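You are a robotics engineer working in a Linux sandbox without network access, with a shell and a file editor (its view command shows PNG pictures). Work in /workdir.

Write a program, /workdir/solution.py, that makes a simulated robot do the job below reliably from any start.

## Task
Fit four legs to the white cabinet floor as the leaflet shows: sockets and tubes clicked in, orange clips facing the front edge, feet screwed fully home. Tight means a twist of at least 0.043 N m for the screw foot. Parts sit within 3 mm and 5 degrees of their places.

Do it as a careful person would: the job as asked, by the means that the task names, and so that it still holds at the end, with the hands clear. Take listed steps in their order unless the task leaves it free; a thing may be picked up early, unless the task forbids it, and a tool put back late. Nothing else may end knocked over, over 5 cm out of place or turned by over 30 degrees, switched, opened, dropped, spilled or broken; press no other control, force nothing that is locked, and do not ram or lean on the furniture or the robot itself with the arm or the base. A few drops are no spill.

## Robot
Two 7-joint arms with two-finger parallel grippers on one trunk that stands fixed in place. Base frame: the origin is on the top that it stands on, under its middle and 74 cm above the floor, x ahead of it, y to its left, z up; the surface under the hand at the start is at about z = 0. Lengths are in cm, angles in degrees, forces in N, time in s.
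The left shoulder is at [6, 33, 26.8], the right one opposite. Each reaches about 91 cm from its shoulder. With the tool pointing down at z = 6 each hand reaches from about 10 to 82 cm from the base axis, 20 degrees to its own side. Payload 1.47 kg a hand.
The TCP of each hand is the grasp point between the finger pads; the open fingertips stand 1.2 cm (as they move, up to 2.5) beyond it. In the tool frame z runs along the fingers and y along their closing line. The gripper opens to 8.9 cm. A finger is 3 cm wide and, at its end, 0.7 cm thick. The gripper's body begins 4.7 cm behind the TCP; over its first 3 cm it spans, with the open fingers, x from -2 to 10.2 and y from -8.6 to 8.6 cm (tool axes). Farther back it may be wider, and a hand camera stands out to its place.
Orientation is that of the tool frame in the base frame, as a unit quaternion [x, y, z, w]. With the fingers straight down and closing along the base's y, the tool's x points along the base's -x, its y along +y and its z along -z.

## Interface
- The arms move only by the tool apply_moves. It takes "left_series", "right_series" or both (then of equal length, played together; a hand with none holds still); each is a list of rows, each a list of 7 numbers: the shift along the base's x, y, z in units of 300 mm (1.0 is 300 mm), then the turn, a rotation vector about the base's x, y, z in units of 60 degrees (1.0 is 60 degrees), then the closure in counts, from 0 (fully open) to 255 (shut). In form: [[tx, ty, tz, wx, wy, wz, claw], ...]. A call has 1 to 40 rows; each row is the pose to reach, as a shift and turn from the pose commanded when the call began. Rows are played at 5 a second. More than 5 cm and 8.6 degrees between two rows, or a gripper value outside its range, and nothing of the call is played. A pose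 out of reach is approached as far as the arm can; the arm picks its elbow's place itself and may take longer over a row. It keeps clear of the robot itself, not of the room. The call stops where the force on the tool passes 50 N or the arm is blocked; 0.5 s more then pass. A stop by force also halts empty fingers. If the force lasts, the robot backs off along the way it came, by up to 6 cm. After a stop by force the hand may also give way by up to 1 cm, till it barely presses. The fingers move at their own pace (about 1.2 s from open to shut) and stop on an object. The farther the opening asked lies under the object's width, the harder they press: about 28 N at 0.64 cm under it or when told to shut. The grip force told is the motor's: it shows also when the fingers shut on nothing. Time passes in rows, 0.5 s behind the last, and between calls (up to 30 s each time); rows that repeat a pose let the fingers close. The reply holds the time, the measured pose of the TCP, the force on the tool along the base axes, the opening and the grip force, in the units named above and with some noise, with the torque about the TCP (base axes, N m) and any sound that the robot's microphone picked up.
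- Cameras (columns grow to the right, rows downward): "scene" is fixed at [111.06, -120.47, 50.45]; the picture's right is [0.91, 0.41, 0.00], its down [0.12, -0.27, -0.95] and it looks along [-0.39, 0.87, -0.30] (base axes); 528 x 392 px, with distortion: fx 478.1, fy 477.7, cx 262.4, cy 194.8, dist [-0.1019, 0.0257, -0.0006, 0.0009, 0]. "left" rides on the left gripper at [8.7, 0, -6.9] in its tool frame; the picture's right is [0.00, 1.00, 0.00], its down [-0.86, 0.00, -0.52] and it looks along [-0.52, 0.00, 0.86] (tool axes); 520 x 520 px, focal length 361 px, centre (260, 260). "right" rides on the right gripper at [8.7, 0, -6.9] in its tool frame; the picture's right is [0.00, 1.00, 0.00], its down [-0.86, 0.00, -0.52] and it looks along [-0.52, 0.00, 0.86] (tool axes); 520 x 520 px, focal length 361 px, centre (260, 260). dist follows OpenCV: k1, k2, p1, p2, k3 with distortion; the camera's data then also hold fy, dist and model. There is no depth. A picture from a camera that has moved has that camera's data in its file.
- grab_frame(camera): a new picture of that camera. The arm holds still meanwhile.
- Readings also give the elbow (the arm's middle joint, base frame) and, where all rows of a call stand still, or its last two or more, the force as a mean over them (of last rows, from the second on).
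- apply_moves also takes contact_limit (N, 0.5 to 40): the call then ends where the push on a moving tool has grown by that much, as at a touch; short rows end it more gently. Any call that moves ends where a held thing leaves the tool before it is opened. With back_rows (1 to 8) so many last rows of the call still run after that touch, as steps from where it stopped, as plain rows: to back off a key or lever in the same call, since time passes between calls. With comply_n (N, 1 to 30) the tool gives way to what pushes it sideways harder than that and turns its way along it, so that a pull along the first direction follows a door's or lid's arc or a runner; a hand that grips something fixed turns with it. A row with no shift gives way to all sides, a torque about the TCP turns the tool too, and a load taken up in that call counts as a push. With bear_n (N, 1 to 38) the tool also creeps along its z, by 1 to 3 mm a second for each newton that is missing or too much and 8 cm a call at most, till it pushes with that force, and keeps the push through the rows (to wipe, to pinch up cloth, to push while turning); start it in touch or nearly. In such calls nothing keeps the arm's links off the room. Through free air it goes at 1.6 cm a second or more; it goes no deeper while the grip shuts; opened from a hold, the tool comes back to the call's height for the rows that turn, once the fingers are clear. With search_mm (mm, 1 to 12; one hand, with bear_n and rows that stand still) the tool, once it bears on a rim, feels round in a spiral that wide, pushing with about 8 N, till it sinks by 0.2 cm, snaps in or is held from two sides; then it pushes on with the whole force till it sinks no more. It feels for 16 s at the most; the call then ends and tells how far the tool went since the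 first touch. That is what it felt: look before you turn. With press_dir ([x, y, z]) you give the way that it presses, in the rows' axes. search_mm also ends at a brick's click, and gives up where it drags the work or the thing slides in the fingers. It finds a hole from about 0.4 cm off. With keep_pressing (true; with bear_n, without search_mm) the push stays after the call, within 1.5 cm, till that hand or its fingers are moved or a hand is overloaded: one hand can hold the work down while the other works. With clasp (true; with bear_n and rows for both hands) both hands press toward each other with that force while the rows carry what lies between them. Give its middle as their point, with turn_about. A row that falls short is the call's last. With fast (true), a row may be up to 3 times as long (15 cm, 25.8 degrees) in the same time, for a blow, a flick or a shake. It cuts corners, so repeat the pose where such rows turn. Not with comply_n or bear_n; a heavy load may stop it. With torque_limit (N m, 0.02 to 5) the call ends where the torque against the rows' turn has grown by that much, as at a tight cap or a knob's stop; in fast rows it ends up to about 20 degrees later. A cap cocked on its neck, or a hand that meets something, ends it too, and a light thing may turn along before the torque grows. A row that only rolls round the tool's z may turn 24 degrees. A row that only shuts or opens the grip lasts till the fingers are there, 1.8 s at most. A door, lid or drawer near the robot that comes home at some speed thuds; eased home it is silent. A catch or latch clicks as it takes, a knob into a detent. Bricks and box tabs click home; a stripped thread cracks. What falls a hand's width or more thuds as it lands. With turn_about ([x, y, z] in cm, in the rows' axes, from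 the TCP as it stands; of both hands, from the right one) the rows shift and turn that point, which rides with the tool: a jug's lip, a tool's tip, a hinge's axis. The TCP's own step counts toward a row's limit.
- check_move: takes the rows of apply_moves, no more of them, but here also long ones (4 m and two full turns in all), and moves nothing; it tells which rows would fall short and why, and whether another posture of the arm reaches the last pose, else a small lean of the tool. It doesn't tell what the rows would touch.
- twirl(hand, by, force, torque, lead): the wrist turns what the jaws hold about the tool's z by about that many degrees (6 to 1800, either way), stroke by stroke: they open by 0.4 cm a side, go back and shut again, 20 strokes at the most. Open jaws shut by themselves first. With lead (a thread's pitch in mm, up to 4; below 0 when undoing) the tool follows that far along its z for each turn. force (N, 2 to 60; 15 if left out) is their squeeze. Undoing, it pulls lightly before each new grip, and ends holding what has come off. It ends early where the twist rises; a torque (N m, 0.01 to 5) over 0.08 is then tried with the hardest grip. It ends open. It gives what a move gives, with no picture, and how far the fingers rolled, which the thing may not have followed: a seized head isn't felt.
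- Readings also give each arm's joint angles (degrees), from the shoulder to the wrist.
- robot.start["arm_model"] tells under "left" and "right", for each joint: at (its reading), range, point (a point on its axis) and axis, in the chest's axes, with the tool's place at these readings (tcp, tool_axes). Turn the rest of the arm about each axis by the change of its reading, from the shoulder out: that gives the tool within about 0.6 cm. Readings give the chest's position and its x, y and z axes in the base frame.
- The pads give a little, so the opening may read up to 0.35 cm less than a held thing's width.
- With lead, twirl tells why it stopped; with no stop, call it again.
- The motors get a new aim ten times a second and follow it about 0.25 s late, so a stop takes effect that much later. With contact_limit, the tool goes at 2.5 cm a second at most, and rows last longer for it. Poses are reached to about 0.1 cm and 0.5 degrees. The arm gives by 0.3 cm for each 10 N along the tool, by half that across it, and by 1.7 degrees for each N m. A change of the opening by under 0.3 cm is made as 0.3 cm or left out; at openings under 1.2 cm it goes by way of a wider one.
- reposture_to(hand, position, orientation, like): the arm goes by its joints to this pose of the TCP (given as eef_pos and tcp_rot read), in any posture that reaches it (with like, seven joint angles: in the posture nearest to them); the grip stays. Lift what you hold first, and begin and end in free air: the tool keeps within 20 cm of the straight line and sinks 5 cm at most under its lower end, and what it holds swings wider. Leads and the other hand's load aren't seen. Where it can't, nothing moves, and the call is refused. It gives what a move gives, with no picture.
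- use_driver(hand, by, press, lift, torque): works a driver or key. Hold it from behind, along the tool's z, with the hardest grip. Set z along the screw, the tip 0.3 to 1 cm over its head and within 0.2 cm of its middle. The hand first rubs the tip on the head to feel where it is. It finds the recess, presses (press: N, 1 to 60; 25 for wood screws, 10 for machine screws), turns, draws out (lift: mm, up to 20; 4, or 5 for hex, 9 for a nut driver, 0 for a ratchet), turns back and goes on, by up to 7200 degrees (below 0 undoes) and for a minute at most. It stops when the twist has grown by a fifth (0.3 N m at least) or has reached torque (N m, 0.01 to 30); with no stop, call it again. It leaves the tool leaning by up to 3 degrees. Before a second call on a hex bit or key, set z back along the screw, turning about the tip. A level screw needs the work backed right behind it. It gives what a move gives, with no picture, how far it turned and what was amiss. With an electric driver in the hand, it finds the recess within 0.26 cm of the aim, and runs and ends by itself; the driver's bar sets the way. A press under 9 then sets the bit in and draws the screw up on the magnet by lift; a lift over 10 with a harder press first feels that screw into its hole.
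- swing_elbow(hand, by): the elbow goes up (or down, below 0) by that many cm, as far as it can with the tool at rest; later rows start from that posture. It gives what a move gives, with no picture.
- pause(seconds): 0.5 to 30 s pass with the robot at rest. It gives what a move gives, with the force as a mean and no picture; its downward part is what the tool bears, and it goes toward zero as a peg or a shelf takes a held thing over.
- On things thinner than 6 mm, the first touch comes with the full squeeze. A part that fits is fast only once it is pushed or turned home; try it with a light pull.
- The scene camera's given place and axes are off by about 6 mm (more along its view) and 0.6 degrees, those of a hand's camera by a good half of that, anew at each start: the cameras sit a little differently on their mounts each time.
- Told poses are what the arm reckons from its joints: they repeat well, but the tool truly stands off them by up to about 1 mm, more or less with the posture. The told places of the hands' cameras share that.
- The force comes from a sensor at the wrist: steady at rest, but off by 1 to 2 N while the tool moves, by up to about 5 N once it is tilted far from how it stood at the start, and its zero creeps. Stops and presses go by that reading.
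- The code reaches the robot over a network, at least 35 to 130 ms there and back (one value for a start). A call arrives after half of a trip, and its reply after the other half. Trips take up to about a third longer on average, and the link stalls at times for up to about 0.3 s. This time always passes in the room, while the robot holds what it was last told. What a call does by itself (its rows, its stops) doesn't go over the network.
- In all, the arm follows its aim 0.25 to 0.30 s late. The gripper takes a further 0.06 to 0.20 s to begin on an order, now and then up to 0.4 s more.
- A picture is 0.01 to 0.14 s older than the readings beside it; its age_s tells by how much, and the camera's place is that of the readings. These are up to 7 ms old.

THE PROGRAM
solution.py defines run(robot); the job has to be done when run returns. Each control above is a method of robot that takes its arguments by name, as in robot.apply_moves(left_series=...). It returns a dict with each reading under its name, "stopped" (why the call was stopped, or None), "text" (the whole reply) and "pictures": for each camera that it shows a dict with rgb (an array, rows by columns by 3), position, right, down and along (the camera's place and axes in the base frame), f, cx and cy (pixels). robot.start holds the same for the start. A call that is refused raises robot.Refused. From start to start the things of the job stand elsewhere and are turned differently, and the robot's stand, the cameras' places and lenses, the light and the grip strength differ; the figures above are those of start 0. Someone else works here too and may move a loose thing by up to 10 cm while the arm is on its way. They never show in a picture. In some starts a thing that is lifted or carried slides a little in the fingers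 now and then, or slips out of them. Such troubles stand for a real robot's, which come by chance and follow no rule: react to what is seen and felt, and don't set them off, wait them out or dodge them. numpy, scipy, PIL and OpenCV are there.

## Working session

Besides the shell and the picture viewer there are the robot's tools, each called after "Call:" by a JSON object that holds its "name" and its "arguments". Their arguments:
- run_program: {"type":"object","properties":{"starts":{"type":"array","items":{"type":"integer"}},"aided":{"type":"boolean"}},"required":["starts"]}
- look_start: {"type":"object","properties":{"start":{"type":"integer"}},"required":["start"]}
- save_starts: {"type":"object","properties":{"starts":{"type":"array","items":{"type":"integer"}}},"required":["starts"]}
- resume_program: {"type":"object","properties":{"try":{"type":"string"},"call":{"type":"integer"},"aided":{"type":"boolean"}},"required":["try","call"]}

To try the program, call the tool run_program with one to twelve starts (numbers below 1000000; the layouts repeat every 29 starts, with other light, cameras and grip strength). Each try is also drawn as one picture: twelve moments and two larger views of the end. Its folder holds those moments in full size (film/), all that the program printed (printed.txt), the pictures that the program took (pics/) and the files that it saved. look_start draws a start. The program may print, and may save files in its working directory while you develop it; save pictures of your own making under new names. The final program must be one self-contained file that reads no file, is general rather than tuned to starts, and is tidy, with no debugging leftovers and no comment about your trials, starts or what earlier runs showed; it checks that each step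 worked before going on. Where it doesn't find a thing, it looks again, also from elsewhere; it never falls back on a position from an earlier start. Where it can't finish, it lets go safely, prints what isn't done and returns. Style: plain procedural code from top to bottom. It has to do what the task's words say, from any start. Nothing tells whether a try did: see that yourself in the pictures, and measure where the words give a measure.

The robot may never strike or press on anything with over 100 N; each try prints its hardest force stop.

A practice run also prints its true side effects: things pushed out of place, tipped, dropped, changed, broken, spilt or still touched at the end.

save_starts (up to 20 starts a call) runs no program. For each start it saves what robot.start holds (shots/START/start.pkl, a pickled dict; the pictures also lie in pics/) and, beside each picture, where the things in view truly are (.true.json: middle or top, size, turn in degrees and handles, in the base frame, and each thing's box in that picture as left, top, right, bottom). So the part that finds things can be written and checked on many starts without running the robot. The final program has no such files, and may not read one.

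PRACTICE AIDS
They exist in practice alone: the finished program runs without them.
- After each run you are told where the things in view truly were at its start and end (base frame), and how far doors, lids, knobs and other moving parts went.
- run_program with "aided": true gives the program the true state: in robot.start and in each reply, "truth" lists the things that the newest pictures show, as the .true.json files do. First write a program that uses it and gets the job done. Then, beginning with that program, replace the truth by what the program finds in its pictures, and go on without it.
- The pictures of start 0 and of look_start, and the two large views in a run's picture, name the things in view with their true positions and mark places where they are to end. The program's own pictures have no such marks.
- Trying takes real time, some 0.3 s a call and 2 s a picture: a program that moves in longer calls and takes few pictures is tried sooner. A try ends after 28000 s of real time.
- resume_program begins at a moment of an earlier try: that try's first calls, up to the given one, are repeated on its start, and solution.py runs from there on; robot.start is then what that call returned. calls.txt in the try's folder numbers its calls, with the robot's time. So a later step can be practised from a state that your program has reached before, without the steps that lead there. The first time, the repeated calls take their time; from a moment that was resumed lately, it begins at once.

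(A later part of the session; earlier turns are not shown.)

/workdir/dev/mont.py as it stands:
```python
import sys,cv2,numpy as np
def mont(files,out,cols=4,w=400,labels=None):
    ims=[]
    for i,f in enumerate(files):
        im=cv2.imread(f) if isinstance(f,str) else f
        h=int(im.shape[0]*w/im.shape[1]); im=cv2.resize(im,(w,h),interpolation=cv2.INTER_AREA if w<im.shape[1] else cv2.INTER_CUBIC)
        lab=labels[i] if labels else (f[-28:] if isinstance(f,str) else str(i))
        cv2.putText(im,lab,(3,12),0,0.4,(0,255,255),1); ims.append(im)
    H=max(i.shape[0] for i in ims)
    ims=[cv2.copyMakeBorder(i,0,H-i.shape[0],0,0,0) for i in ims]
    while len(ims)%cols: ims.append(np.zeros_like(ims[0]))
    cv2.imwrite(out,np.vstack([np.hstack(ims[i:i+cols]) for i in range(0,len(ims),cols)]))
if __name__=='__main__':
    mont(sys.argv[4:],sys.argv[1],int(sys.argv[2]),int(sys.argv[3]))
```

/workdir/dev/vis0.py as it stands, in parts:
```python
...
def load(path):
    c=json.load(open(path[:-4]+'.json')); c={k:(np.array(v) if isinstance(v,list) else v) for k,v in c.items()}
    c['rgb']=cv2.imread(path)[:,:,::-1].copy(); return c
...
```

```bash
cd /workdir; cat src/c_parts.py src/d_motion.py
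```

```text
# ---------------------------------------------------------------- finding parts

# Points of each part on which the middle of its patch in a picture may fall.
ANCHORS = {"socket": [(0, 0, -0.6), (0, 0, 1.2)], "tube": [(0, 0, -1.2), (0, 0, 1.2), (0, 0, 3.4)],
           "clip": [(0, 0, 0), (2.4, 0, 0)], "foot": [(0, 0, 2.0)]}
SURE = {"socket": 0.55, "tube": 0.55, "clip": 0.4, "foot": 0.55}      # score from which a fit is believed


def pixels_per_cm(view, point):
    return view.focal / max((point[:3] - view.camera[:3, 3]) @ view.camera[:3, 2], 5.0)


def narrowing(reach):
    """Search widths in pixels for the rounds of a fit."""
    return [max(3, int(reach * share)) for share in (1, 1, 0.7, 0.45, 0.3, 0.15, 0, 0)]


def blobs(view, colour):
    """Pixels at which a patch of the colour, about as large as a part, has its middle."""
    scale = pixels_per_cm(view, cast(view, view.centre * [1, 0.7], BOARD_TOP))
    paint = view.colours[colour].copy()
    if colour == "orange":
        paint = cv2.dilate(paint, np.ones((int(0.6 * scale),) * 2))
    if colour == "grey":
        paint *= 1 - 0.5 * ramp(view.rgb.mean(axis=2), 0.8, 0.95)
    for finger in view.fingers:
        cv2.fillConvexPoly(paint, hull(view, finger)[1].astype(np.int32), 0.0)
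    paint = cv2.resize(paint, None, fx=0.25, fy=0.25, interpolation=cv2.INTER_AREA)
    peak = cv2.GaussianBlur(paint, (0, 0), 0.35 * scale) - cv2.GaussianBlur(paint, (0, 0), 0.8 * scale)
    rows, columns = np.nonzero((peak == cv2.dilate(peak, np.ones((5, 5)))) & (peak > 0.09))
    return [np.array([4 * columns[i] + 1.5, 4 * rows[i] + 1.5]) for i in np.argsort(-peak[rows, columns])]


def filled(view, kind, pose, floor):
    """How much of the part's body shows its colour."""
    points = np.vstack([0.85 * piece + 0.15 * piece.mean(axis=0) for piece in solid(kind, pose)])
    if kind == "clip":
        points = carry(pose, np.vstack([drum(1.85, 0.5, 0.5), box((2.4, 3.3), (-0.3, 0.3), (0.4,))]))
    return coverage(view, COLOUR[kind], points[points[:, 2] > (floor or 0) - 0.3])


def fit_loose(view, kind, guess, covers=(), rounds=8):
    """Fit a loose part that rests about as the guess does.  Gives its pose and a score from 0 to 1."""
    upright, lying = lean(guess) < 10, 10 < lean(guess) < 170
    floor = BOARD_TOP if upright and kind != "clip" else None
    slack = [3, 3, 0.5, 0.3, 0.3, 40 if lying or kind == "clip" else 0]
    reaches = narrowing(1.4 * pixels_per_cm(view, guess[:, 3]))
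    pose, score = fit(part_edges(view, kind, floor, covers), guess, slack, reaches if rounds == 8 else reaches[1:6:2])
    base = pose[2, 3] - STORED[kind] + BOARD_TOP if floor else underside(kind, pose)
    return pose, score * filled(view, kind, pose, floor) * (-0.8 < base < BOARD_TOP + 2.2)


def guesses(view, kind, pixel, tilt):
    """Poses at this tilt in which a part on the table, the panel or a board would cover the pixel."""
    turns = range(0, 360, 45) if kind == "clip" or 0 < tilt < 180 else (0,)
    rest = -underside(kind, frame((0, 0, 0), 0, tilt))
    heights = {rest, rest + 2.0} if tilt or kind == "clip" else {STORED[kind], rest + PANEL_TOP}
    for heading, anchor, height in itertools.product(turns, ANCHORS[kind], heights):
        guess = frame((0, 0, height), heading, tilt)
        anchor = carry(guess, anchor)
        guess[:2, 3] = (cast(view, pixel, anchor[2]) - anchor)[:2]
        yield guess


def find_parts(view, kind, covers=(), fallen=False):
    """The loose parts of a kind that the view shows upright, or also fallen, as (pose, score), best first."""
    found = []
    for pixel in blobs(view, COLOUR[kind])[:14]:
        if not 25 < cast(view, pixel, BOARD_TOP)[0] < 85 or not in_sight(view, pixel[None], covers)[0]:
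            continue
        for tilt in (0, *FALLEN[kind]) if fallen else (0,):
            rough = sorted((fit_loose(view, kind, guess, covers, 3) for guess in guesses(view, kind, pixel, tilt)),
                           key=lambda result: -result[1])
            found += [fit_loose(view, kind, pose, covers) for pose, score in rough[:3] if score > 0.15]
    distinct = []
    for pose, score in sorted(found, key=lambda result: -result[1]):
        if score > SURE[kind] and all(apart(pose[:, 3], other[:, 3]) > 3.5 for other, _ in distinct):
            distinct.append((pose, score))
    return distinct


def fit_held(view, kind, expected, covers):
    """Where a held part sits, as its pose in the tool's frame, and a score.  It may have slid or turned."""
    measure = part_edges(view, kind, None, covers)
    axes = view.tool[:3, :3]
    spin = 10 if kind == "clip" else 0
    best, best_score = view.tool @ expected, 0.0
    for tilt, tilt_slack in ((0, 0), (0, 4), (15, 6), (-15, 6), (35, 6), (-35, 6)):
        for along, down in itertools.product((0, 1, -1), (0, 1)):
            guess = nudge(view.tool @ expected, np.array([along, 0, down, 0, tilt, 0]), axes)
            pose, score = fit(measure, guess, [0.5, 0.1, 0.5, 0, tilt_slack, spin], narrowing(16), axes)
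            if score > best_score + 0.04:
                best, best_score = pose, score
        if tilt_slack and best_score > 0.75:
            break
    return np.linalg.inv(view.tool) @ best, best_score


# ---------------------------------------------------------------- moving the hands

HANDS = ("left", "right")
SIDE = {"left": 1, "right": -1}
FULL_OPENING = 8.9
TRAVEL = 21.0           # TCP height at which a held part clears everything in the work area
TWIST = 122.0           # how far the wrist is rolled to either side of its middle for a stroke
REACH = 70.0            # farthest from the shoulder that a part is taken
EASY_REACH = 67.5       # beyond this the upper arm hangs as low as the leaflet's stand


class Setback(Exception):
    """A step did not work out; its text says how."""


def tool_frame(position, heading, tilt=0.0):
    """Tool pose with the camera towards heading and the fingers swung that way from straight down by tilt."""
    return frame(position, heading, -tilt) @ np.diag([1.0, -1, -1, 1])


def tool_pose(job, hand):
    pose = np.eye(4)
    pose[:3, :3] = Rotation.from_quat(job.reading[hand + "_tcp_rot"]).as_matrix()
    pose[:3, 3] = job.reading[hand + "_eef_pos"]
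    return pose


def opening(job, hand):
    return job.reading[hand + "_opening"]


def outward(job, hand, point):
    """The heading at which the wrist is in the middle of its roll, with the TCP over this point."""
    return bearing(point[:2] - job.shoulder[hand][:2])


def tool_heading(pose):
    return bearing(pose[:, 1]) + 90


def twist(job, hand, pose):
    return wrap(tool_heading(pose) - outward(job, hand, pose[:, 3]))


def present_twist(job, hand):
    joint = SIDE[hand] * job.reading[hand + "_joint angles"][6]
    return joint + wrap(twist(job, hand, tool_pose(job, hand)) - joint)


def row(job, hand, shift=(0, 0, 0), turn=(0, 0, 0)):
    closure = float(np.clip(255 * (1 - job.width[hand] / FULL_OPENING), 0, 255))
    return [float(v) / 30 for v in shift] + [float(v) / 60 for v in turn] + [closure]


def play(job, hand, rows, **options):
    reply = job.robot.apply_moves(**{hand + "_series": rows}, **options)
    job.reading.update(reply)
    if "left the tool" in (reply["stopped"] or ""):
        raise Setback("the part slipped out of the fingers")
    return reply


def wait(job):
    job.reading.update(job.robot.pause(seconds=0.5))


def grip(job, hand, width):
    job.width[hand] = width
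    play(job, hand, [row(job, hand)])
    return opening(job, hand)


def path(job, hand, goal, step):
    """Poses from the present one to the goal, on a straight line, with the wrist kept inside its roll."""
    start = tool_pose(job, hand)
    turn = (twist(job, hand, goal) + outward(job, hand, goal[:, 3])
            - present_twist(job, hand) - outward(job, hand, start[:, 3]))
    turned = nudge(start, np.array([0, 0, 0, 0, 0, turn]))
    swing = Rotation.from_matrix(turned[:3, :3].T @ goal[:3, :3]).as_rotvec(degrees=True)
    shift = goal[:3, 3] - start[:3, 3]
    count = int(max(np.linalg.norm(shift) / step, (abs(turn) + np.linalg.norm(swing)) / 8)) + 1
    return [nudge(start @ nudge(np.eye(4), share * np.r_[0, 0, 0, swing]), share * np.r_[shift, 0, 0, turn])
            for share in np.arange(1, count + 1) / count]


def rows_to(job, hand, poses):
    now = tool_pose(job, hand)
    return [row(job, hand, pose[:3, 3] - now[:3, 3],
                Rotation.from_matrix(pose[:3, :3] @ now[:3, :3].T).as_rotvec(degrees=True)) for pose in poses]


def move(job, hand, goal, guard=None):
    """Take the tool to a pose.  With a guard (N) it goes slowly, and gives False if it touches something."""
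    poses = path(job, hand, goal, 1.0 if guard else 3.5)
    for first in range(0, len(poses), 20):
        options = {"contact_limit": guard} if guard else {}
        stopped = play(job, hand, rows_to(job, hand, poses[first:first + 20]), **options)["stopped"]
        if stopped and guard:
            return False
        if stopped:
            raise Setback(f"the {hand} arm was stopped: {stopped}")
    if 0.4 < np.linalg.norm(tool_pose(job, hand)[:3, 3] - goal[:3, 3]) < 3:
        wait(job)
        play(job, hand, rows_to(job, hand, path(job, hand, goal, 1.0)), contact_limit=guard or 10)
    if np.linalg.norm(tool_pose(job, hand)[:3, 3] - goal[:3, 3]) > 1.0:
        raise Setback(f"the {hand} arm fell short of its aim")
    return True


def settle(job, hand, goal):
    """Work off what the last move left of the way to the goal."""
    for _ in range(3):
        if apart(tool_pose(job, hand)[:, 3], goal[:, 3]) < 0.04:
            break
        move(job, hand, goal)


def lifted(pose, by):
    return nudge(pose, np.array([0, 0, by, 0, 0, 0]))


def rise(job, hand, height=TRAVEL):
    """Go straight up; near the end of its reach the arm draws in on the last part of the way."""
    pose = tool_pose(job, hand)
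    if pose[2, 3] > height - 0.5:
        return
    if apart(pose[:, 3], job.shoulder[hand]) > EASY_REACH and height > 19:
        pose = lifted(pose, max(0.0, 19 - pose[2, 3]))
        move(job, hand, pose)
        pose[:2, 3] += 0.06 * (job.shoulder[hand] - pose[:3, 3])[:2]
    move(job, hand, lifted(pose, height - pose[2, 3]))


def travel(job, hand, goal):
    """Go to a pose from above, after the other hand has made room."""
    if job.working != hand:
        park(job, job.working)
        job.working = hand
    if apart(tool_pose(job, hand)[:, 3], goal[:, 3]) > 4 or abs(twist(job, hand, goal) - present_twist(job, hand)) > 20:
        rise(job, hand)
        move(job, hand, lifted(goal, max(0.0, TRAVEL - goal[2, 3])))
    if np.linalg.norm(tool_pose(job, hand)[:3, 3] - goal[:3, 3]) > 0.2:
        move(job, hand, goal)


def park(job, hand):
    place = job.shoulder[hand] * [1, 1, 0] + [34, 10 * SIDE[hand], 30]
    rise(job, hand, 25)
    move(job, hand, tool_frame(place, outward(job, hand, place)))


def bear(job, hand, force, rows=8):
    """Push along the fingers with this force, giving way to the sides."""
    return play(job, hand, [row(job, hand)] * rows, bear_n=force, comply_n=1)


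def roll(job, hand, angle, step, **options):
    """Roll the downward tool by an angle (anticlockwise from above), in rows of at most step."""
    count = int(abs(angle) / step) + 1
    return play(job, hand, [row(job, hand, turn=(0, 0, angle * k / count)) for k in range(1, count + 1)], **options)


def torque(job, hand):
    """The torque on the tool about the vertical, as the mean of several readings at rest."""
    readings = []
    for _ in range(6):
        wait(job)
        readings.append(job.reading[hand + "_moment"][2])
    return float(np.mean(readings))


def look(job, hand):
    picture = job.robot.grab_frame(camera=hand)["pictures"][hand]
    tool = tool_pose(job, hand)
    if hand not in job.mount:
        told = np.eye(4)
        told[:3] = np.column_stack([picture[key] for key in ("right", "down", "along", "position")])
        job.mount[hand] = np.linalg.inv(tool) @ told
    return make_view(picture, tool, opening(job, hand), job.mount[hand], job.white[hand])
```

```bash
cd /workdir; cat src/e_job.py dev/shim.py
```

```text
# ---------------------------------------------------------------- keeping track of the work

def place_of(job, leg, kind):
    """The pose that a part has when it is fitted to this leg."""
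    return frame((*carry(job.panel, HOLES[leg])[:2], HOME[kind]), bearing(job.panel[:, 0]))


def built(job, legs=range(4), kinds=SHAPE):
    """The convex pieces of what is fitted so far."""
    return [piece for leg in legs for kind in job.fitted[leg] if kind in kinds
            for piece in solid(kind, place_of(job, leg, kind))]


def open_holes(job):
    return [leg for leg in range(4) if not job.fitted[leg]]


def overview(job, hand, x, y):
    """A picture from high above this point of the table."""
    job.width[hand] = FULL_OPENING
    travel(job, hand, tool_frame((x - 5, y, 36), 0, 20))
    return look(job, hand)


def locate_panel(job, hand):
    """Find the panel from above.  Gives the view that showed it."""
    for x, y in ((55, -8), (60, 2), (60, -18), (48, -8), (50, 12), (50, -28)):
        if abs(y - job.shoulder[hand][1]) < 55:
            view = overview(job, hand, x, y)
            panel = find_panel(view, (), open_holes(job))
            if panel is not None:
                job.panel = panel
                return view
    raise Setback("the cabinet floor was not found")


def calibrate(job, hand):
    """Learn the camera's white and its true place on the hand from views of the panel."""
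    views = [locate_panel(job, hand)]
    face = project(views[0], carry(job.panel, box(np.linspace(-12, 9, 8), np.linspace(-17, 17, 12), (0,))))
    job.white[hand] = job.white[hand] * np.percentile(sample(views[0].rgb, face[in_sight(views[0], face)]), 75, axis=0)
    corner = min(carry(job.panel, 0.7 * HOLES), key=lambda point: apart(point, job.shoulder[hand]))
    for height, roll in ((24, 0), (24, -110), (12, -110), (12, 0), (12, 110), (24, 110)):
        goal = tool_frame((*corner[:2], height), outward(job, hand, corner) + roll)
        move(job, hand, goal)
        views.append(look(job, hand))
    mount, panel, score = solve_mount(views, job.mount[hand], job.panel)
    if score < 0.8:
        raise Setback(f"the {hand} camera's views of the cabinet floor do not agree")
    job.mount[hand], job.panel = mount, panel


def longest_reaches(job, panel, hands):
    return sorted((apart(hole, job.shoulder[hand]) for hole, hand in zip(carry(panel, HOLES), hands)), reverse=True)


def share_legs(job):
    """The hand for each leg: one front and one back leg each, with the longest reach as short as it can be."""
    shares = [front + back for front in itertools.permutations(HANDS) for back in itertools.permutations(HANDS)]
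    return min(shares, key=lambda hands: longest_reaches(job, job.panel, hands))


def see_leg(job, view, leg, covers=()):
    """Bring the panel's pose up to date from a close view of a leg.  Gives the leg's axis as (x, y)."""
    before = job.panel
    rim = panel_edges(view, [*covers, *built(job)], open_holes(job))
    body = built(job, [leg], ("socket", "tube"))
    hiding = [*covers, *built(job, [leg], ("clip", "foot"))]

    def measure_leg(panel, reach):
        if not body:
            return edges(view, "hole", *outline(view, [carry(panel, drum(HOLE_RADIUS, 0, 0) + HOLES[leg])]), reach, covers)
        return edges(view, "black", *outline(view, [carry(panel @ np.linalg.inv(before), piece) for piece in body]),
                     reach, hiding)

    def measure_all(panel, reach):
        return tuple(np.concatenate(pair) for pair in zip(rim(panel, reach), measure_leg(panel, reach)))

    panel, score = max((fit(measure_all, before, [2, 2, 0, 0, 0, 4], narrowing(reach)) for reach in (10, 40)),
                       key=lambda result: result[1])
    local, local_score = fit(measure_leg, panel, [0.2, 0.2, 0, 0, 0, 0], (4, 3, 3))
    if score < 0.6 or local_score < 0.5:
        job.lost = True
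        raise Setback("the leg's place is not where it was")
    job.panel = panel
    return carry(local, HOLES[leg])[:2]


# ---------------------------------------------------------------- taking a part

GRIP_HEIGHT = {"socket": 2.2, "tube": 3.3, "clip": 2.1, "foot": 2.9}        # TCP above the part's middle
GRIP_WIDTH = {"socket": 4.08, "tube": 3.2, "clip": 4.08, "foot": 5.08}
CLEARANCE = 2.1         # by how much the fingers are opened beyond that


def loose_parts(job, hand, view, kind, tilts=(0,)):
    legs = carry(job.panel, HOLES)
    return [pose for pose, _ in find_parts(view, kind, tilts, built(job))
            if apart(pose[:, 3], job.shoulder[hand]) < REACH
            and all(apart(pose[:, 3], legs[leg]) > 3 for leg in range(4) if job.fitted[leg])]


def search(job, hand, kind):
    """Look over the hand's side of the table for a loose part.  Gives its pose, or None."""
    beside = job.shoulder[hand][1]
    for x, y in ((55, beside - 8), (55, beside - 25 * SIDE[hand] - 8), (45, beside - 8), (64, beside - 8)):
        parts = loose_parts(job, hand, overview(job, hand, x, y), kind)
        if parts:
            return min(parts, key=lambda pose: apart(pose[:, 3], job.shoulder[hand]))
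    return None


def grasp_for(job, hand, kind, part, leg):
    """The tool pose that takes an upright part.  A clip is taken across its ring, clear of its plate."""
    point = part[:3, 3] + [0, 0, GRIP_HEIGHT[kind]]
    if kind != "clip":
        return tool_frame(point, outward(job, hand, point))
    place = lifted(place_of(job, leg, kind), GRIP_HEIGHT[kind])
    turn = min((0, 180), key=lambda turn: max(
        abs(twist(job, hand, tool_frame(pose[:3, 3], bearing(pose[:, 0]) + turn))) for pose in (part, place)))
    return tool_frame(point, bearing(part[:, 0]) + turn)


def take(job, hand, kind, part, leg):
    """Grip an upright part, looking again on the way down.  Gives its pose in the tool's frame."""
    job.width[hand] = GRIP_WIDTH[kind] + CLEARANCE
    heights = [8.0, 3.4]
    for _ in range(8):
        grasp = grasp_for(job, hand, kind, part, leg)
        travel(job, hand, lifted(grasp, heights[0]))
        seen = loose_parts(job, hand, look(job, hand), kind)
        nearest = min(seen, key=lambda pose: apart(pose[:, 3], part[:, 3]), default=None)
        if nearest is None:
            raise Setback(f"the {kind} is no longer where it was")
        heights = [8.0, 3.4] if apart(nearest[:, 3], part[:, 3]) > 1.5 else heights[1:]
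        part = nearest
        if not heights:
            break
    grasp = grasp_for(job, hand, kind, part, leg)
    move(job, hand, lifted(grasp, 3.4))
    if not move(job, hand, grasp, guard=7):
        raise Setback(f"a finger met something beside the {kind}")
    if abs(grip(job, hand, 0) - GRIP_WIDTH[kind]) > 0.3:
        raise Setback(f"the fingers did not close on the {kind}")
    held = np.linalg.inv(grasp) @ frame(part[:3, 3], bearing(part[:, 0]))
    rise(job, hand)
    return held


# ---------------------------------------------------------------- fitting a part

ENTRY = {"socket": 4.0, "tube": 9.3, "clip": 11.6, "foot": 13.3}    # height of its middle where it first touches
RESTING = {"socket": 3.7, "tube": 6.7, "clip": 5.7, "foot": 11.0}   # the same once it has slid in
LOOKOUT = {"socket": 9.3, "tube": 14.7, "clip": 18.2, "foot": 16.1}  # the same for a clear view of the place


def aim(job, hand, kind, held, axis, height):
    """The tool pose that holds the part upright over an axis, with its middle at a height."""
    heading = bearing(job.panel[:, 0]) + CLIP_LEAD if kind == "clip" else 0.0
    goal = frame((*axis, height), heading) @ np.linalg.inv(held)
    if kind != "clip":
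        goal = frame((*axis, height), outward(job, hand, axis) - tool_heading(goal)) @ np.linalg.inv(held)
    return goal


def insert(job, hand, kind, held, leg):
    """Line the held part up with its place by sight and let it slide in.  Gives its pose in the tool's frame."""
    for _ in range(3):
        lookout = aim(job, hand, kind, held, place_of(job, leg, kind)[:2, 3], LOOKOUT[kind])
        travel(job, hand, nudge(lookout, np.array([-2.5, 0, 0, 0, 0, 0]), lookout[:3, :3]))
        if abs(opening(job, hand) - GRIP_WIDTH[kind]) > 0.5:
            raise Setback(f"the {kind} is no longer held properly")
        view = look(job, hand)
        seen = fit_held(view, kind, held, built(job) if COLOUR[kind] == "black" else ())
        held = held if seen is None else seen
        axis = see_leg(job, view, leg, solid(kind, view.tool @ held))
        above = aim(job, hand, kind, held, axis, ENTRY[kind] + 0.4)
        move(job, hand, lifted(above, 1.6))
        if move(job, hand, above, guard=7):
            settle(job, hand, above)
            if slide_in(job, hand, kind, held):
                return held
        move(job, hand, lifted(tool_pose(job, hand), 3))
    raise Setback(f"the {kind} would not go in")


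def slide_in(job, hand, kind, held):
    """Lower the part with a light push and click it home if it is of that sort.  Gives whether it went in."""
    height = np.inf
    for _ in range(5):
        bear(job, hand, 5, 30 if kind == "clip" else 14)
        before, height = height, (tool_pose(job, hand) @ held)[2, 3]
        if height < RESTING[kind] + 0.2 or height > before - 0.1:
            break
    if height > RESTING[kind] + 0.5:
        return False
    if kind in ("socket", "tube"):
        clicked = any("snap" in bear(job, hand, force)["text"] for force in (12, 18, 22, 25, 28))
        bear(job, hand, 2)
        return clicked
    return True


def let_go(job, hand, kind):
    grip(job, hand, GRIP_WIDTH[kind] + CLEARANCE)


def draw_panel_near(job):
    """If a leg's place is too far off, fit one socket and draw the panel along its diagonal by that socket."""
    def reach_after(pull):
        return longest_reaches(job, nudge(job.panel, np.r_[pull[1], 0, 0, 0]), share_legs(job))[0]

    ways = HOLES @ job.panel[:3, :3].T / np.linalg.norm(HOLES[0])
    pulls = [(leg, length * ways[leg]) for length in np.arange(0, 4.1, 0.5) for leg in range(4)]
    leg, shift = min(pulls, key=lambda pull: max(reach_after(pull), EASY_REACH))
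    if not shift.any():
        return
    hand = job.hand_for[leg]
    fit_part(job, "socket", leg)
    grip(job, hand, 0)
    move(job, hand, nudge(tool_pose(job, hand), np.r_[shift, 0, 0, 0]), guard=15)
    let_go(job, hand, "socket")
    locate_panel(job, hand)


# ---------------------------------------------------------------- clips and feet

FREE_TURN = 950.0       # a foot runs free for about this far
TIGHT = 0.043           # N m; at about three times this the whole leg turns in the panel
CLIP_LEAD = 1.0         # tightening the foot can only turn a clip clockwise, so it is set this far the other way


def clip_error(job, hand, leg):
    """Look at a fitted clip.  Gives the leg's axis and by how much the clip is turned from the front."""
    place = place_of(job, leg, "clip")
    middle = outward(job, hand, place[:, 3])
    heading = middle + np.clip(wrap(bearing(place[:, 0]) - middle), -TWIST, TWIST)
    travel(job, hand, tool_frame((*place[:2, 3], 17.5), heading))
    view = look(job, hand)
    axis = see_leg(job, view, leg)
    return axis, clip_turn(job, view, leg, axis)


def clip_turn(job, view, leg, axis):
    tube = [np.maximum(piece, [-np.inf, -np.inf, HOME["clip"] + 0.7]) for piece in built(job, [leg], ("tube", "foot"))]
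    front = bearing(job.panel[:, 0])
    measure = part_edges(view, "clip", None, tube)
    pose, score = max((fit(measure, frame((*axis, HOME["clip"]), front + turn), [0.1, 0.1, 0.3, 0, 0, 20], narrowing(12))
                       for turn in range(-60, 61, 20)), key=lambda result: result[1])
    if score < 0.5 or abs(pose[2, 3] - HOME["clip"]) > 0.5:
        raise Setback("the clip is not seen resting on its socket")
    return wrap(bearing(pose[:, 0]) - front)


def face_clip(job, hand, leg, aim_at, tolerance):
    """Turn a fitted clip to the front, if need be, by closing the fingers on the ends of its plate."""
    for _ in range(6):
        axis, error = clip_error(job, hand, leg)
        if abs(error - aim_at) < tolerance:
            return
        heading = bearing(job.panel[:, 0]) + error + np.clip(aim_at - error, -15, 15)
        point = carry(frame((*axis, HOME["clip"] + 2.4), heading), [3.8, 0, 0])
        grasp = min((tool_frame(point, heading + turn) for turn in (0, 180)),
                    key=lambda pose: abs(twist(job, hand, pose)))
        job.width[hand] = 7.0
        travel(job, hand, lifted(grasp, 8))
        if move(job, hand, grasp, guard=7):
            settle(job, hand, grasp)
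            grip(job, hand, 4.05)
            grip(job, hand, 7.0)
        move(job, hand, lifted(grasp, 9))
    raise Setback("a clip does not face the front")


def tighten(job, hand, idle):
    """Go on in small steps from where the foot began to bind, up to its stop.  Gives whether it is tight."""
    loads = []
    for _ in range(20):
        loads.append(roll(job, hand, -1.9, 2)[hand + "_moment"][2] - idle)
        load = np.mean(loads[-3:])
        if load > TIGHT + 0.028 or (len(loads) > 4 and load < 0.01):
            break
    _say('load',np.round(loads,2),'idle %.3f'%idle)
    return load > TIGHT + 0.012


def screw_home(job, hand, leg):
    """Turn the foot under the open fingers clockwise, stroke by stroke, till it is tight."""
    turned = 0.0
    for _ in range(9):
        roll(job, hand, TWIST - present_twist(job, hand), 23)
        if abs(grip(job, hand, 0) - GRIP_WIDTH["foot"]) > 0.3:
            raise Setback("the fingers did not close on the foot")
        if turned < FREE_TURN:
            reply = roll(job, hand, -2 * TWIST, 20, bear_n=3, torque_limit=0.05)
            turned = FREE_TURN if reply["stopped"] else turned + 2 * TWIST
        else:
            idle = torque(job, hand)
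            if roll(job, hand, -155, 4, bear_n=3, torque_limit=0.03)["stopped"] and tighten(job, hand, idle):
                let_go(job, hand, "foot")
                return
        let_go(job, hand, "foot")
    raise Setback("a foot does not come tight")


# ---------------------------------------------------------------- the job

def fit_part(job, kind, leg):
    hand = job.hand_for[leg]
    for _ in range(5):
        try:
            if job.lost:
                locate_panel(job, hand)
                job.lost = False
            part = search(job, hand, kind)
            if part is None:
                raise Setback(f"no loose {kind} was found")
            insert(job, hand, kind, take(job, hand, kind, part, leg), leg)
            let_go(job, hand, kind)
            job.fitted[leg].append(kind)
            return
        except Setback as setback:
            print(f"Setback: {setback}.")
            grip(job, hand, FULL_OPENING)
            rise(job, hand)
    raise Setback(f"the {kind} could not be fitted")


def assemble(job):
    for hand in HANDS:
        park(job, hand)
    for hand in HANDS:
        calibrate(job, hand)
    job.hand_for = share_legs(job)
    draw_panel_near(job)
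    for kind in SHAPE:
        legs = [leg for leg in (FRONT_LEGS if kind == "clip" else range(4)) if kind not in job.fitted[leg]]
        for leg in sorted(legs, key=lambda leg: job.hand_for[leg] != job.working):
            fit_part(job, kind, leg)
            if kind == "clip":
                face_clip(job, job.hand_for[leg], leg, CLIP_LEAD, 2.0)
            if kind == "foot":
                screw_home(job, job.hand_for[leg], leg)
            if kind == "foot" and leg in FRONT_LEGS:
                face_clip(job, job.hand_for[leg], leg, 0.0, 3.5)


def run(robot):
    chest = np.array(robot.start["chest position"])
    job = SimpleNamespace(
        robot=robot, reading=dict(robot.start), working=HANDS[0], width=dict.fromkeys(HANDS, FULL_OPENING),
        shoulder={hand: chest + robot.start["arm_model"][hand]["point"][0] for hand in HANDS},
        mount={}, white={hand: np.full(3, 225.0) for hand in HANDS},
        panel=None, lost=False, hand_for=None, fitted=[[] for _ in HOLES])
    try:
        assemble(job)
        print("All four legs are fitted.")
    except Setback as setback:
        print(f"Stopped: {setback}.")
    park(job, job.working)


# ======== practice layer ========
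import pickle as _pk, time as _time, traceback as _tb
VERBOSE=False; _LOG=[]; _F=open('dbg.txt','w'); _ST={'truth':[],'job':None,'n':0}
np.set_printoptions(precision=2,suppress=True,linewidth=200)
def _say(*a):
    j=_ST['job']; print('%4d %6.1f'%(_ST['n'],j.reading['clock'] if j else 0),*a,file=_F,flush=True)
class _Proxy:
    def __init__(s,r): s._r=r; s.start=r.start; s.Refused=r.Refused
    def __getattr__(s,name):
        def call(**kw):
            out=getattr(s._r,name)(**kw); _ST['n']+=1
            if out.get('truth') is not None and name=='grab_frame':
                T=out['truth']; _ST['truth']=T['things'] if isinstance(T,dict) else T
            if name=='grab_frame':
                j=_ST['job']; h=kw['camera']
                _LOG.append(dict(tag=' '.join(f.name for f in _tb.extract_stack()[-5:-2]),n=_ST['n'],h=h,pic=dict(out['pictures'][h]),truth=_ST['truth'],
                    r={k:v for k,v in j.reading.items() if k.startswith(h)},mount=j.mount.get(h),white=j.white[h],panel=j.panel,fitted=[list(f) for f in j.fitted]))
            elif name=='apply_moves':
                h='left' if 'left_series' in kw else 'right'; o={k:v for k,v in kw.items() if 'series' not in k}
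                ex=[l for l in out['text'].split('\n') if not l.startswith(('left_','right_','chest','clock')) and 'joints allow' not in l and 'hardest press' not in l and l]
                if VERBOSE or 'bear_n' in o or 'torque_limit' in o or out['stopped'] or ex:
                    _say('     .',h[0],len(kw[h+'_series']),o,out[h+'_eef_pos'],'F',out[h+'_wrist_force'],'M',out[h+'_moment'],'o',out[h+'_opening'],'q7',out[h+'_joint angles'][6],out['stopped'] or '',ex if not out['stopped'] else '')
            return out
        return call
_KN={'socket':'leg socket','tube':'leg tube','clip':'toe kick clip','foot':'screw foot'}
def _true(kind,p):
    c=[]
    for t in _ST['truth']:
        if t['name']==_KN[kind]:
            q=np.array(t['centre'])-(0.75*frame((0,0,0),t['yaw']-90)[:3,0]*(1 if t.get('tilt',0)<90 else 1) if kind=='clip' else 0)
            c.append((np.linalg.norm(q[:len(p)]-p),q,t))
    return min(c,key=lambda x:x[0])[1:] if c else (np.full(3,np.nan),{})
def _tpanel():
    return next((t for t in _ST['truth'] if 'panel' in t['name']),None)
def _wrap(name,after):
    if name not in globals(): return
    f=globals()[name]
    def g(*a,**k):
        try: out=f(*a,**k)
        except Setback as e:
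            _say('!!',name,e); raise
        after(out,*a,**k); return out
    globals()[name]=g
def _a_held(out,view,kind,*a):
    if out is None: _say('!! held none',kind); return
    P=view.tool@out; q,t=_true(kind,P[:3,3])
    _say('  held',kind,out[:3,3],'lean %.1f'%lean(P),'err',view.tool[:3,:3].T@(P[:3,3]-q),'true tilt',t.get('tilt'),'dyaw %.1f'%wrap(bearing(P[:,0])-t.get('yaw',0)+90) if kind=='clip' else '')
def _a_leg(out,job,view,leg,*a):
    t=_tpanel(); e=''
    if t: e=('panel err',job.panel[:2,3]-t['centre'][:2],'%.1f'%wrap(bearing(job.panel[:,0])-t['yaw']+90),t['centre'],t['yaw'])
    _say('  leg',leg,out,'local',out-carry(job.panel,HOLES[leg])[:2],'err',(out-_true('socket',out)[0][:2]) if job.fitted[leg] else '',*e)
def _a_parts(out,view,kind,*a):
    _say('  found',kind,'z%.0f'%view.tool[2,3],[(str(p[:3,3]),round(lean(p)),round(bearing(p[:,0])),round(float(s),2),str(p[:3,3]-_true(kind,p[:3,3])[0])) for p,s in out])
def _a_clip(out,job,view,leg,axis):
    q,t=_true('clip',axis); p=_tpanel()
    _say('  clip turn %.1f'%out,'true',wrap(t['yaw']-p['yaw']) if t and p else None,q)
_wrap('fit_held',_a_held); _wrap('see_leg',_a_leg); _wrap('find_parts',_a_parts); _wrap('clip_turn',_a_clip)
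_wrap('solve_mount',lambda out,*a:_say('mount',out[0][:3,3],'score %.2f'%out[2]))
_wrap('draw_panel_near',lambda out,job:_say('share',job.hand_for,[round(apart(place_of(job,l,'tube')[:,3],job.shoulder[job.hand_for[l]]),1) for l in range(4)]))
for _n in ('take','insert','fit_part','face_clip','screw_home','stand_up','search'):
    _wrap(_n,(lambda n:lambda out,job,*a,**k:_say('ok',n,[x for x in a if isinstance(x,(str,int))]))(_n))
_assemble=assemble
def assemble(job):
    _ST['job']=job; _assemble(job)
_run=run
def run(robot):
    try: _run(_Proxy(robot))
    finally: _pk.dump(_LOG,open('log.pkl','wb'))
```

View /workdir/start0/pics/000_scene.png

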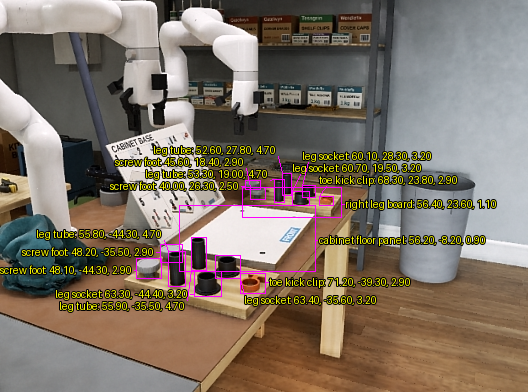

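```bash
cd /workdir; ls runs | tail -30; ls runs/017_start14 dev; cat dev/off.py; cat dev/t11.py; ls shots | head -40 | tr '\n' ' '
```

```text
012_start12
012_start13
012_start15
012_start17
012_start19
012_start25
012_start32
012_start5
012_start6
012_start8
013_start11
013_start13
013_start15
013_start23
013_start7
013_start8
014_start15
014_start7
015_start15
015_start2
015_start7
016_start7
017_start14
017_start15
017_start2
017_start3
017_start7
017_start9
018_start14
019_start3
dev:
build.sh
ex1.py
ex2.py
ex3.py
ex4.py
ex5.py
ex6.py
ex7.py
ex8.py
ex9.py
lib0.py
mont.py
off.py
shim.py
stat1.py
t1.py
t10.py
t11.py
t12.py
t2.py
t3.py
t4.py
t5.py
t6.py
t7.py
t8.py
t9.py
tab.py
tab2.py
v1.py
v2.py
vis0.py

runs/017_start14:
calls.txt
dbg.txt
film
film.png
log.pkl
pics
printed.txt
solution.py
import pickle,sys,cv2,numpy as np,glob,time
sys.path.insert(0,'/workdir/dev')
from mont import mont
for _f in sorted(glob.glob('/workdir/src/[a-c]_*.py')): exec(compile(open(_f).read(),_f,'exec'))
np.set_printoptions(precision=2,suppress=True,linewidth=170)
def toolpose(e):
    h=e['h']; T=np.eye(4); T[:3,:3]=Rotation.from_quat(e['r'][h+'_tcp_rot']).as_matrix(); T[:3,3]=e['r'][h+'_eef_pos']; return T
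NOM=np.eye(4); NOM[:3,:3]=Rotation.from_euler("ZX",[90,-31.14],degrees=True).as_matrix(); NOM[:3,3]=[8.66,0,-6.96]
def mk(e,mount=NOM,white=(225,225,225)):
    return make_view(e['pic'],toolpose(e),e['r'][e['h']+'_opening'],mount,white)
def tpanel(e):
    P=[t for t in e['truth'] if 'panel' in t['name']]
    return frame((*P[0]['centre'][:2],1.8),P[0]['yaw']-90) if P else None
def draw(view,found=(),k=2,fingers=True):
    im=cv2.resize(np.clip(view.rgb[:,:,::-1]**0.75*225,0,255).astype(np.uint8),None,fx=k,fy=k,interpolation=cv2.INTER_CUBIC)
    for pts,slope,off,dis in found:
        for q,o,d in zip(project(view,pts),off,dis):
            cv2.circle(im,tuple(np.round(((q+.5)*k-.5)*16).astype(int)),14,(0,255,0) if abs(o)<1.2 and d>.5 else (0,0,255) if d>.5 else (255,0,255),-1,cv2.LINE_AA,4)
    if fingers:
        for f in view.fingers: cv2.polylines(im,[np.round(hull(view,f)[1]*k).astype(np.int32)],True,(255,255,0),1)
    return im

KN={'socket':'leg socket','tube':'leg tube','clip':'toe kick clip','foot':'screw foot'}
def tparts(e,kind):
    out=[]
    for t in e['truth']:
        if t['name']==KN[kind]:
            p=frame(t['centre'],t.get('yaw',0)-90,0)
            if kind=='clip': p[:3,3]-=0.75*p[:3,0]
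            out.append((p,t.get('tilt',0)))
    return out
def calib(n):
    L=pickle.load(open(f'/workdir/runs/013_start{n}/log.pkl','rb')); out={}
    for h in ('left','right'):
        E=[e for e in L if e['h']==h][1:]; v=mk(E[0]); P=find_panel(v)
        w=np.percentile(sample(v.rgb,project(v,carry(P,box(np.linspace(-12,9,8),np.linspace(-17,17,12),(0,))))),75,axis=0)*225
        out[h]=(solve_mount([mk(e,NOM,w) for e in E],NOM,P)[0],w)
    return out
def crop(view,found,ctr,half=70,k=4):
    im=draw(view,found,k); q=(project(view,ctr)*k).astype(int); h=half*k
    im=cv2.copyMakeBorder(im,2*h,2*h,2*h,2*h,0); return im[q[1]+h:q[1]+3*h,q[0]+h:q[0]+3*h].copy()
# loose-part benchmark on logs with mounts: python3 dev/t11.py kind 'glob' [every]
exec(open('/workdir/dev/off.py').read())
from multiprocessing import Pool
kind=sys.argv[1]; every=int(sys.argv[3]) if len(sys.argv)>3 else 1
FALL=False
if len(sys.argv)>4: exec(open(sys.argv[4]).read())
def covers(e):
    return [pc for leg in range(4) for k in e['fitted'][leg] for pc in solid(k,frame((*carry(e['panel'],HOLES[leg])[:2],HOME[k]),bearing(e['panel'][:,0])))]
def one(f):
    L=pickle.load(open(f,'rb')); out=[]
    E=[e for e in L if ('take' in e['tag'] or 'search' in e['tag']) and e['panel'] is not None]
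    for e in E[::every]:
        v=mk(e,e['mount'],e['white']); C=covers(e); F=find_parts(v,kind,C,FALL); T=tparts(e,kind)
        for p,t in T:
            q=project(v,np.vstack(solid(kind,p)))
            if in_sight(v,q,C).mean()<0.9 or p[2,3]>5 or t>5 or abs(p[2,3]-HOME[kind])<.05 or apart(p[:,3],v.tool[:,3])>(4 if v.tool[2,3]<20 else 25): continue
            s=[(s,apart(P[:,3],p[:,3]),P[2,3]-p[2,3]) for P,s in F if apart(P[:,3],p[:,3])<1.5]
            out.append(('true',v.tool[2,3]>20,f,e['n'],*(s[0] if s else (0,0,0)),p))
        for P,s in F:
            if not any(apart(P[:,3],p[:,3])<1.5 for p,_ in T) and (kind=='socket' or all('socket' in x for x in e['fitted'])) and (kind in ('socket','tube') or all('tube' in x for x in e['fitted'])): out.append(('false',v.tool[2,3]>20,f,e['n'],s,0,0,P))
    return out
R=sum(Pool(2).map(one,sorted(glob.glob(sys.argv[2]))),[])
for far in (True,False):
    T=[r for r in R if r[0]=='true' and r[1]==far]; Fa=[r for r in R if r[0]=='false' and r[1]==far]
    print('far' if far else 'near',len(T),'low',np.sort([r[4] for r in T])[:10],'med %.2f'%np.median([r[4] for r in T]),'err',np.percentile([r[5] for r in T],[50,90,100]),'dz',np.percentile([r[6] for r in T],[0,50,100]),'| false',np.sort([r[4] for r in Fa])[::-1][:8])
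bad=sorted([r for r in R if r[0]=='true'],key=lambda r:r[4])[:12]+sorted([r for r in R if r[0]=='false'],key=lambda r:-r[4])[:6]
ims=[];lab=[]
for w,far,f,n,s,_,_,p in bad:
    e=[e for e in pickle.load(open(f,'rb')) if e['n']==n][0]; v=mk(e,e['mount'],e['white'])
    if w=='true': p,s=fit_loose(v,kind,p)
    ims.append(crop(v,[part_edges(v,kind,None if kind=='clip' else 2.2)(p,3)],p[:3,3],40 if far else 80,3)); lab.append(f'{f[9:16]} {n} {w} {s:.2f}')
mont(ims,'pics/m1.png',6,220,lab)
0 1 10 11 12 13 14 15 16 17 18 19 2 20 21 22 23 24 25 26 27 28 3 4 5 6 7 8 9 
```

```bash
cd /workdir; ls runs/017_start14/film; tail -5 runs/017_start14/calls.txt | cut -c1-300; tail -8 runs/017_start14/dbg.txt | cut -c1-250; cat runs/018_start14/printed.txt | tail; python3 - <<'E'
import json,glob
for f in glob.glob('/workdir/shots/14/pics/*scene.true.json'):
    d=json.load(open(f))
    for t in (d['things'] if isinstance(d,dict) else d):
        if 'leg ' not in t['name'] and 'foot' not in t['name'] and 'clip' not in t['name']: print(t)
E
```

```text
00_0s.png
01_47s.png
02_79s.png
03_134s.png
04_213s.png
05_297s.png
06_458s.png
07_594s.png
08_731s.png
09_901s.png
10_1052s.png
11_1246s.png
855 1237.2 s pause
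856 1238.2 s pause
857 1239.5 s apply_moves
858 1241.2 s apply_moves
859 1245.6 s apply_moves
 799 1174.5 load 0.040 idle 0.010
 808 1184.2 load 0.055 idle 0.010
 820 1198.3      . r 39 {'bear_n': 3, 'torque_limit': 0.03} [68.88, -10.11, 12.29] F [0.3, 0.2, 1.2] M [0.0, 0.04, -0.06] o 5.08 q7 -110.8 stopped in row 2 (right hand): the torque grew by the amount asked; the commanded pose is now the measured one 
 829 1208.9 load 0.066 idle 0.010
 838 1218.7 load 0.044 idle 0.010
 847 1228.5 load 0.068 idle 0.010
 856 1238.2 load 0.064 idle 0.010
 857 1239.5 ok screw_home ['right', 2]
[-7.0, -24.5, -7.8, 128.4, -3.3, 75.8, 3.3] [-1.4, 32.8, 55.61]
[19.4, -28.4, -28.8, 128.2, -13.4, 77.5, 12.8] [-2.51, -38.7, 54.8]
All four legs are fitted.
{'name': 'cabinet floor panel', 'centre': [55.7, -3.1, 0.9], 'size': [38.0, 27.0, 1.8], 'yaw': -176.0, 'tilt': 0, 'foot_top_z': [0.0, 1.8], 'box': [146, 182, 365, 309]}
```

View /workdir/runs/017_start14/film.png

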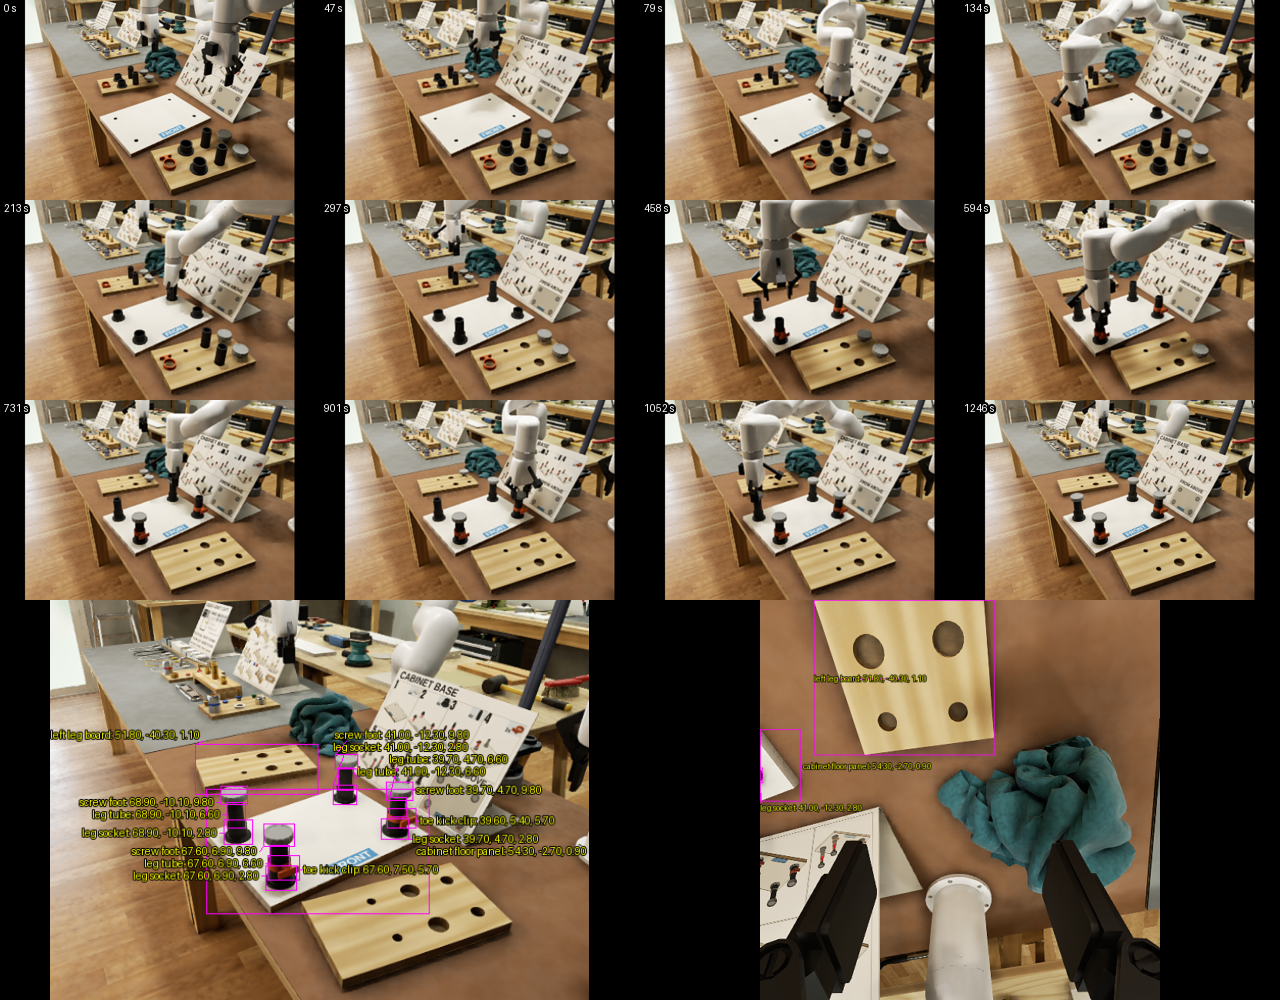

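```bash
cd /workdir; python3 - <<'E'
import pickle,numpy as np
s=pickle.load(open('shots/14/start.pkl','rb'))
for h in ('left','right'):
    m=s['arm_model'][h]; print(h,{k:m[k] for k in m})
import glob
P=[]
for f in sorted(glob.glob('shots/*/start.pkl')):
    s=pickle.load(open(f,'rb')); P.append(s['left_eef_pos']+s['right_eef_pos']+[s['left_joint angles'][0],s['right_joint angles'][0]])
P=np.array(P); print(P.min(0),P.max(0))
E
cat dev/t12.py; cat runs/018_start14/solution.py | tail -12
```

```text
left {'at': [38.97, -13.02, -13.96, 126.91, -3.43, 65.77, -153.23], 'range': [[-175.0, 175.0], [-116.0, 118.0], [-175.0, 175.0], [-3.0, 181.0], [-175.0, 175.0], [-95.0, 178.0], [-175.0, 175.0]], 'point': [[6.0, 33.0, 0.0], [6.0, 33.0, 0.0], [0.87, 37.15, 28.55], [5.52, 35.01, 29.7], [36.45, 19.93, 22.7], [36.45, 19.93, 22.7], [43.24, 16.51, 13.0]], 'axis': [[0.0, 0.0, -1.0], [0.629, 0.7774, 0.0], [0.1751, -0.1417, -0.9743], [0.4277, 0.9023, -0.0543], [-0.8142, 0.4106, 0.4104], [0.4504, 0.8928, 0.0003], [-0.0001, -0.0002, 1.0]], 'slides': [False, False, False, False, False, False, False], 'tcp': [43.24, 16.51, -1.98], 'tool_axes': [[-1.0, 0.0, -0.0001], [0.0, 1.0, 0.0002], [0.0001, 0.0002, -1.0]]}
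right {'at': [75.31, -29.39, -56.83, 128.35, -25.79, 70.73, -148.69], 'range': [[-175.0, 175.0], [-116.0, 118.0], [-175.0, 175.0], [-3.0, 181.0], [-175.0, 175.0], [-95.0, 178.0], [-175.0, 175.0]], 'point': [[6.0, -33.0, 0.0], [6.0, -33.0, 0.0], [2.35, -46.91, 25.53], [7.24, -45.6, 26.94], [38.6, -30.51, 22.22], [38.6, -30.51, 22.22], [45.09, -26.57, 12.52]], 'axis': [[0.0, 0.0, 1.0], [-0.9673, 0.2535, 0.0], [-0.1244, -0.4748, 0.8713], [-0.3444, 0.8442, 0.4108], [0.8069, 0.4899, -0.33], [-0.5189, 0.8548, 0.0002], [0.0, 0.0002, -1.0]], 'slides': [False, False, False, False, False, False, False], 'tcp': [45.09, -26.57, -2.46], 'tool_axes': [[-1.0, 0.0009, 0.0], [0.0009, 1.0, 0.0002], [0.0, 0.0002, -1.0]]}
[ 36.41   3.75  24.65  27.55 -66.73  24.1  -47.2  -58.  ] [ 50.21  56.57  34.9   53.23 -18.83  34.47  61.4  102.3 ]
# held-part benchmark: python3 dev/t12.py 'glob' [patch]
exec(open('/workdir/dev/off.py').read())
from multiprocessing import Pool
if len(sys.argv)>2: exec(open(sys.argv[2]).read())
GH={"socket": 2.2, "tube": 3.3, "clip": 2.1, "foot": 2.9}
def covers(e):
    return [pc for leg in range(4) for k in e['fitted'][leg] for pc in solid(k,frame((*carry(e['panel'],HOLES[leg])[:2],HOME[k]),bearing(e['panel'][:,0])))]
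def one(f):
    L=pickle.load(open(f,'rb')); out=[]
    for e in L:
        if 'insert' not in e['tag'] and 'line_up' not in e['tag']: continue
        v=mk(e,e['mount'],e['white']); c=[(np.linalg.norm(p[:3,3]-v.tool[:3,3]),k,p,t) for k in SHAPE for p,t in tparts(e,k)]
        d,kind,P,t=min(c,key=lambda x:x[0])
        if d>5: continue
        C=covers(e) if COLOUR[kind]=='black' else ()
        exp=np.linalg.inv(v.tool)@P; exp[:3,3]=[0,0,GH[kind]]
        st=fit(part_edges(v,kind,None,C),P,[.1,.1,.1,0,0,2],(4,3,3),v.tool[:3,:3])[1]
        H=fit_held(v,kind,exp,C); s=None
        if isinstance(H,tuple): H,s=H
        out.append((kind,f,e['n'],st,s,None if H is None else v.tool[:3,:3].T@((v.tool@H)[:3,3]-P[:3,3]),None if H is None else lean(v.tool@H)-t,P))
    return out
R=sum(Pool(2).map(one,sorted(glob.glob(sys.argv[1]))),[])
for kind in SHAPE:
    T=[r for r in R if r[0]==kind]; E=np.array([r[5] for r in T if r[5] is not None])
    print(kind,len(T),'none',len(T)-len(E),'score at truth',np.sort([r[3] for r in T])[:8],'med %.2f'%np.median([r[3] for r in T]),'|x|',np.sort(abs(E[:,0]))[::-1][:6],'|z|',np.sort(abs(E[:,2]))[::-1][:4],'lean',np.sort([abs(r[6]) for r in T if r[6] is not None])[::-1][:4])
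ims=[];lab=[]
for kind,f,n,st,s,err,_,p in sorted(R,key=lambda r:r[3])[:18]:
    e=[e for e in pickle.load(open(f,'rb')) if e['n']==n][0]; v=mk(e,e['mount'],e['white'])
    ims.append(crop(v,[part_edges(v,kind)(p,3)],p[:3,3],110,2)); lab.append(f'{f[9:16]} {n} {st:.2f} {s and round(s,2)} {err is not None and round(err[0],2)}')
mont(ims,'pics/m1.png',6,220,lab)
for _n in ('take','insert','fit_part','face_clip','screw_home','stand_up','search'):
    _wrap(_n,(lambda n:lambda out,job,*a,**k:_say('ok',n,[x for x in a if isinstance(x,(str,int))]))(_n))
_assemble=assemble
def assemble(job):
    _ST['job']=job; _assemble(job)
_run=run
def run(robot):
    try: _run(_Proxy(robot))
    finally: _pk.dump(_LOG,open('log.pkl','wb'))
def assemble(job):
    _ST['job']=job
    for h in HANDS: park(job,h); print(job.reading[h+'_joint angles'],job.reading[h+'_elbow'])
```

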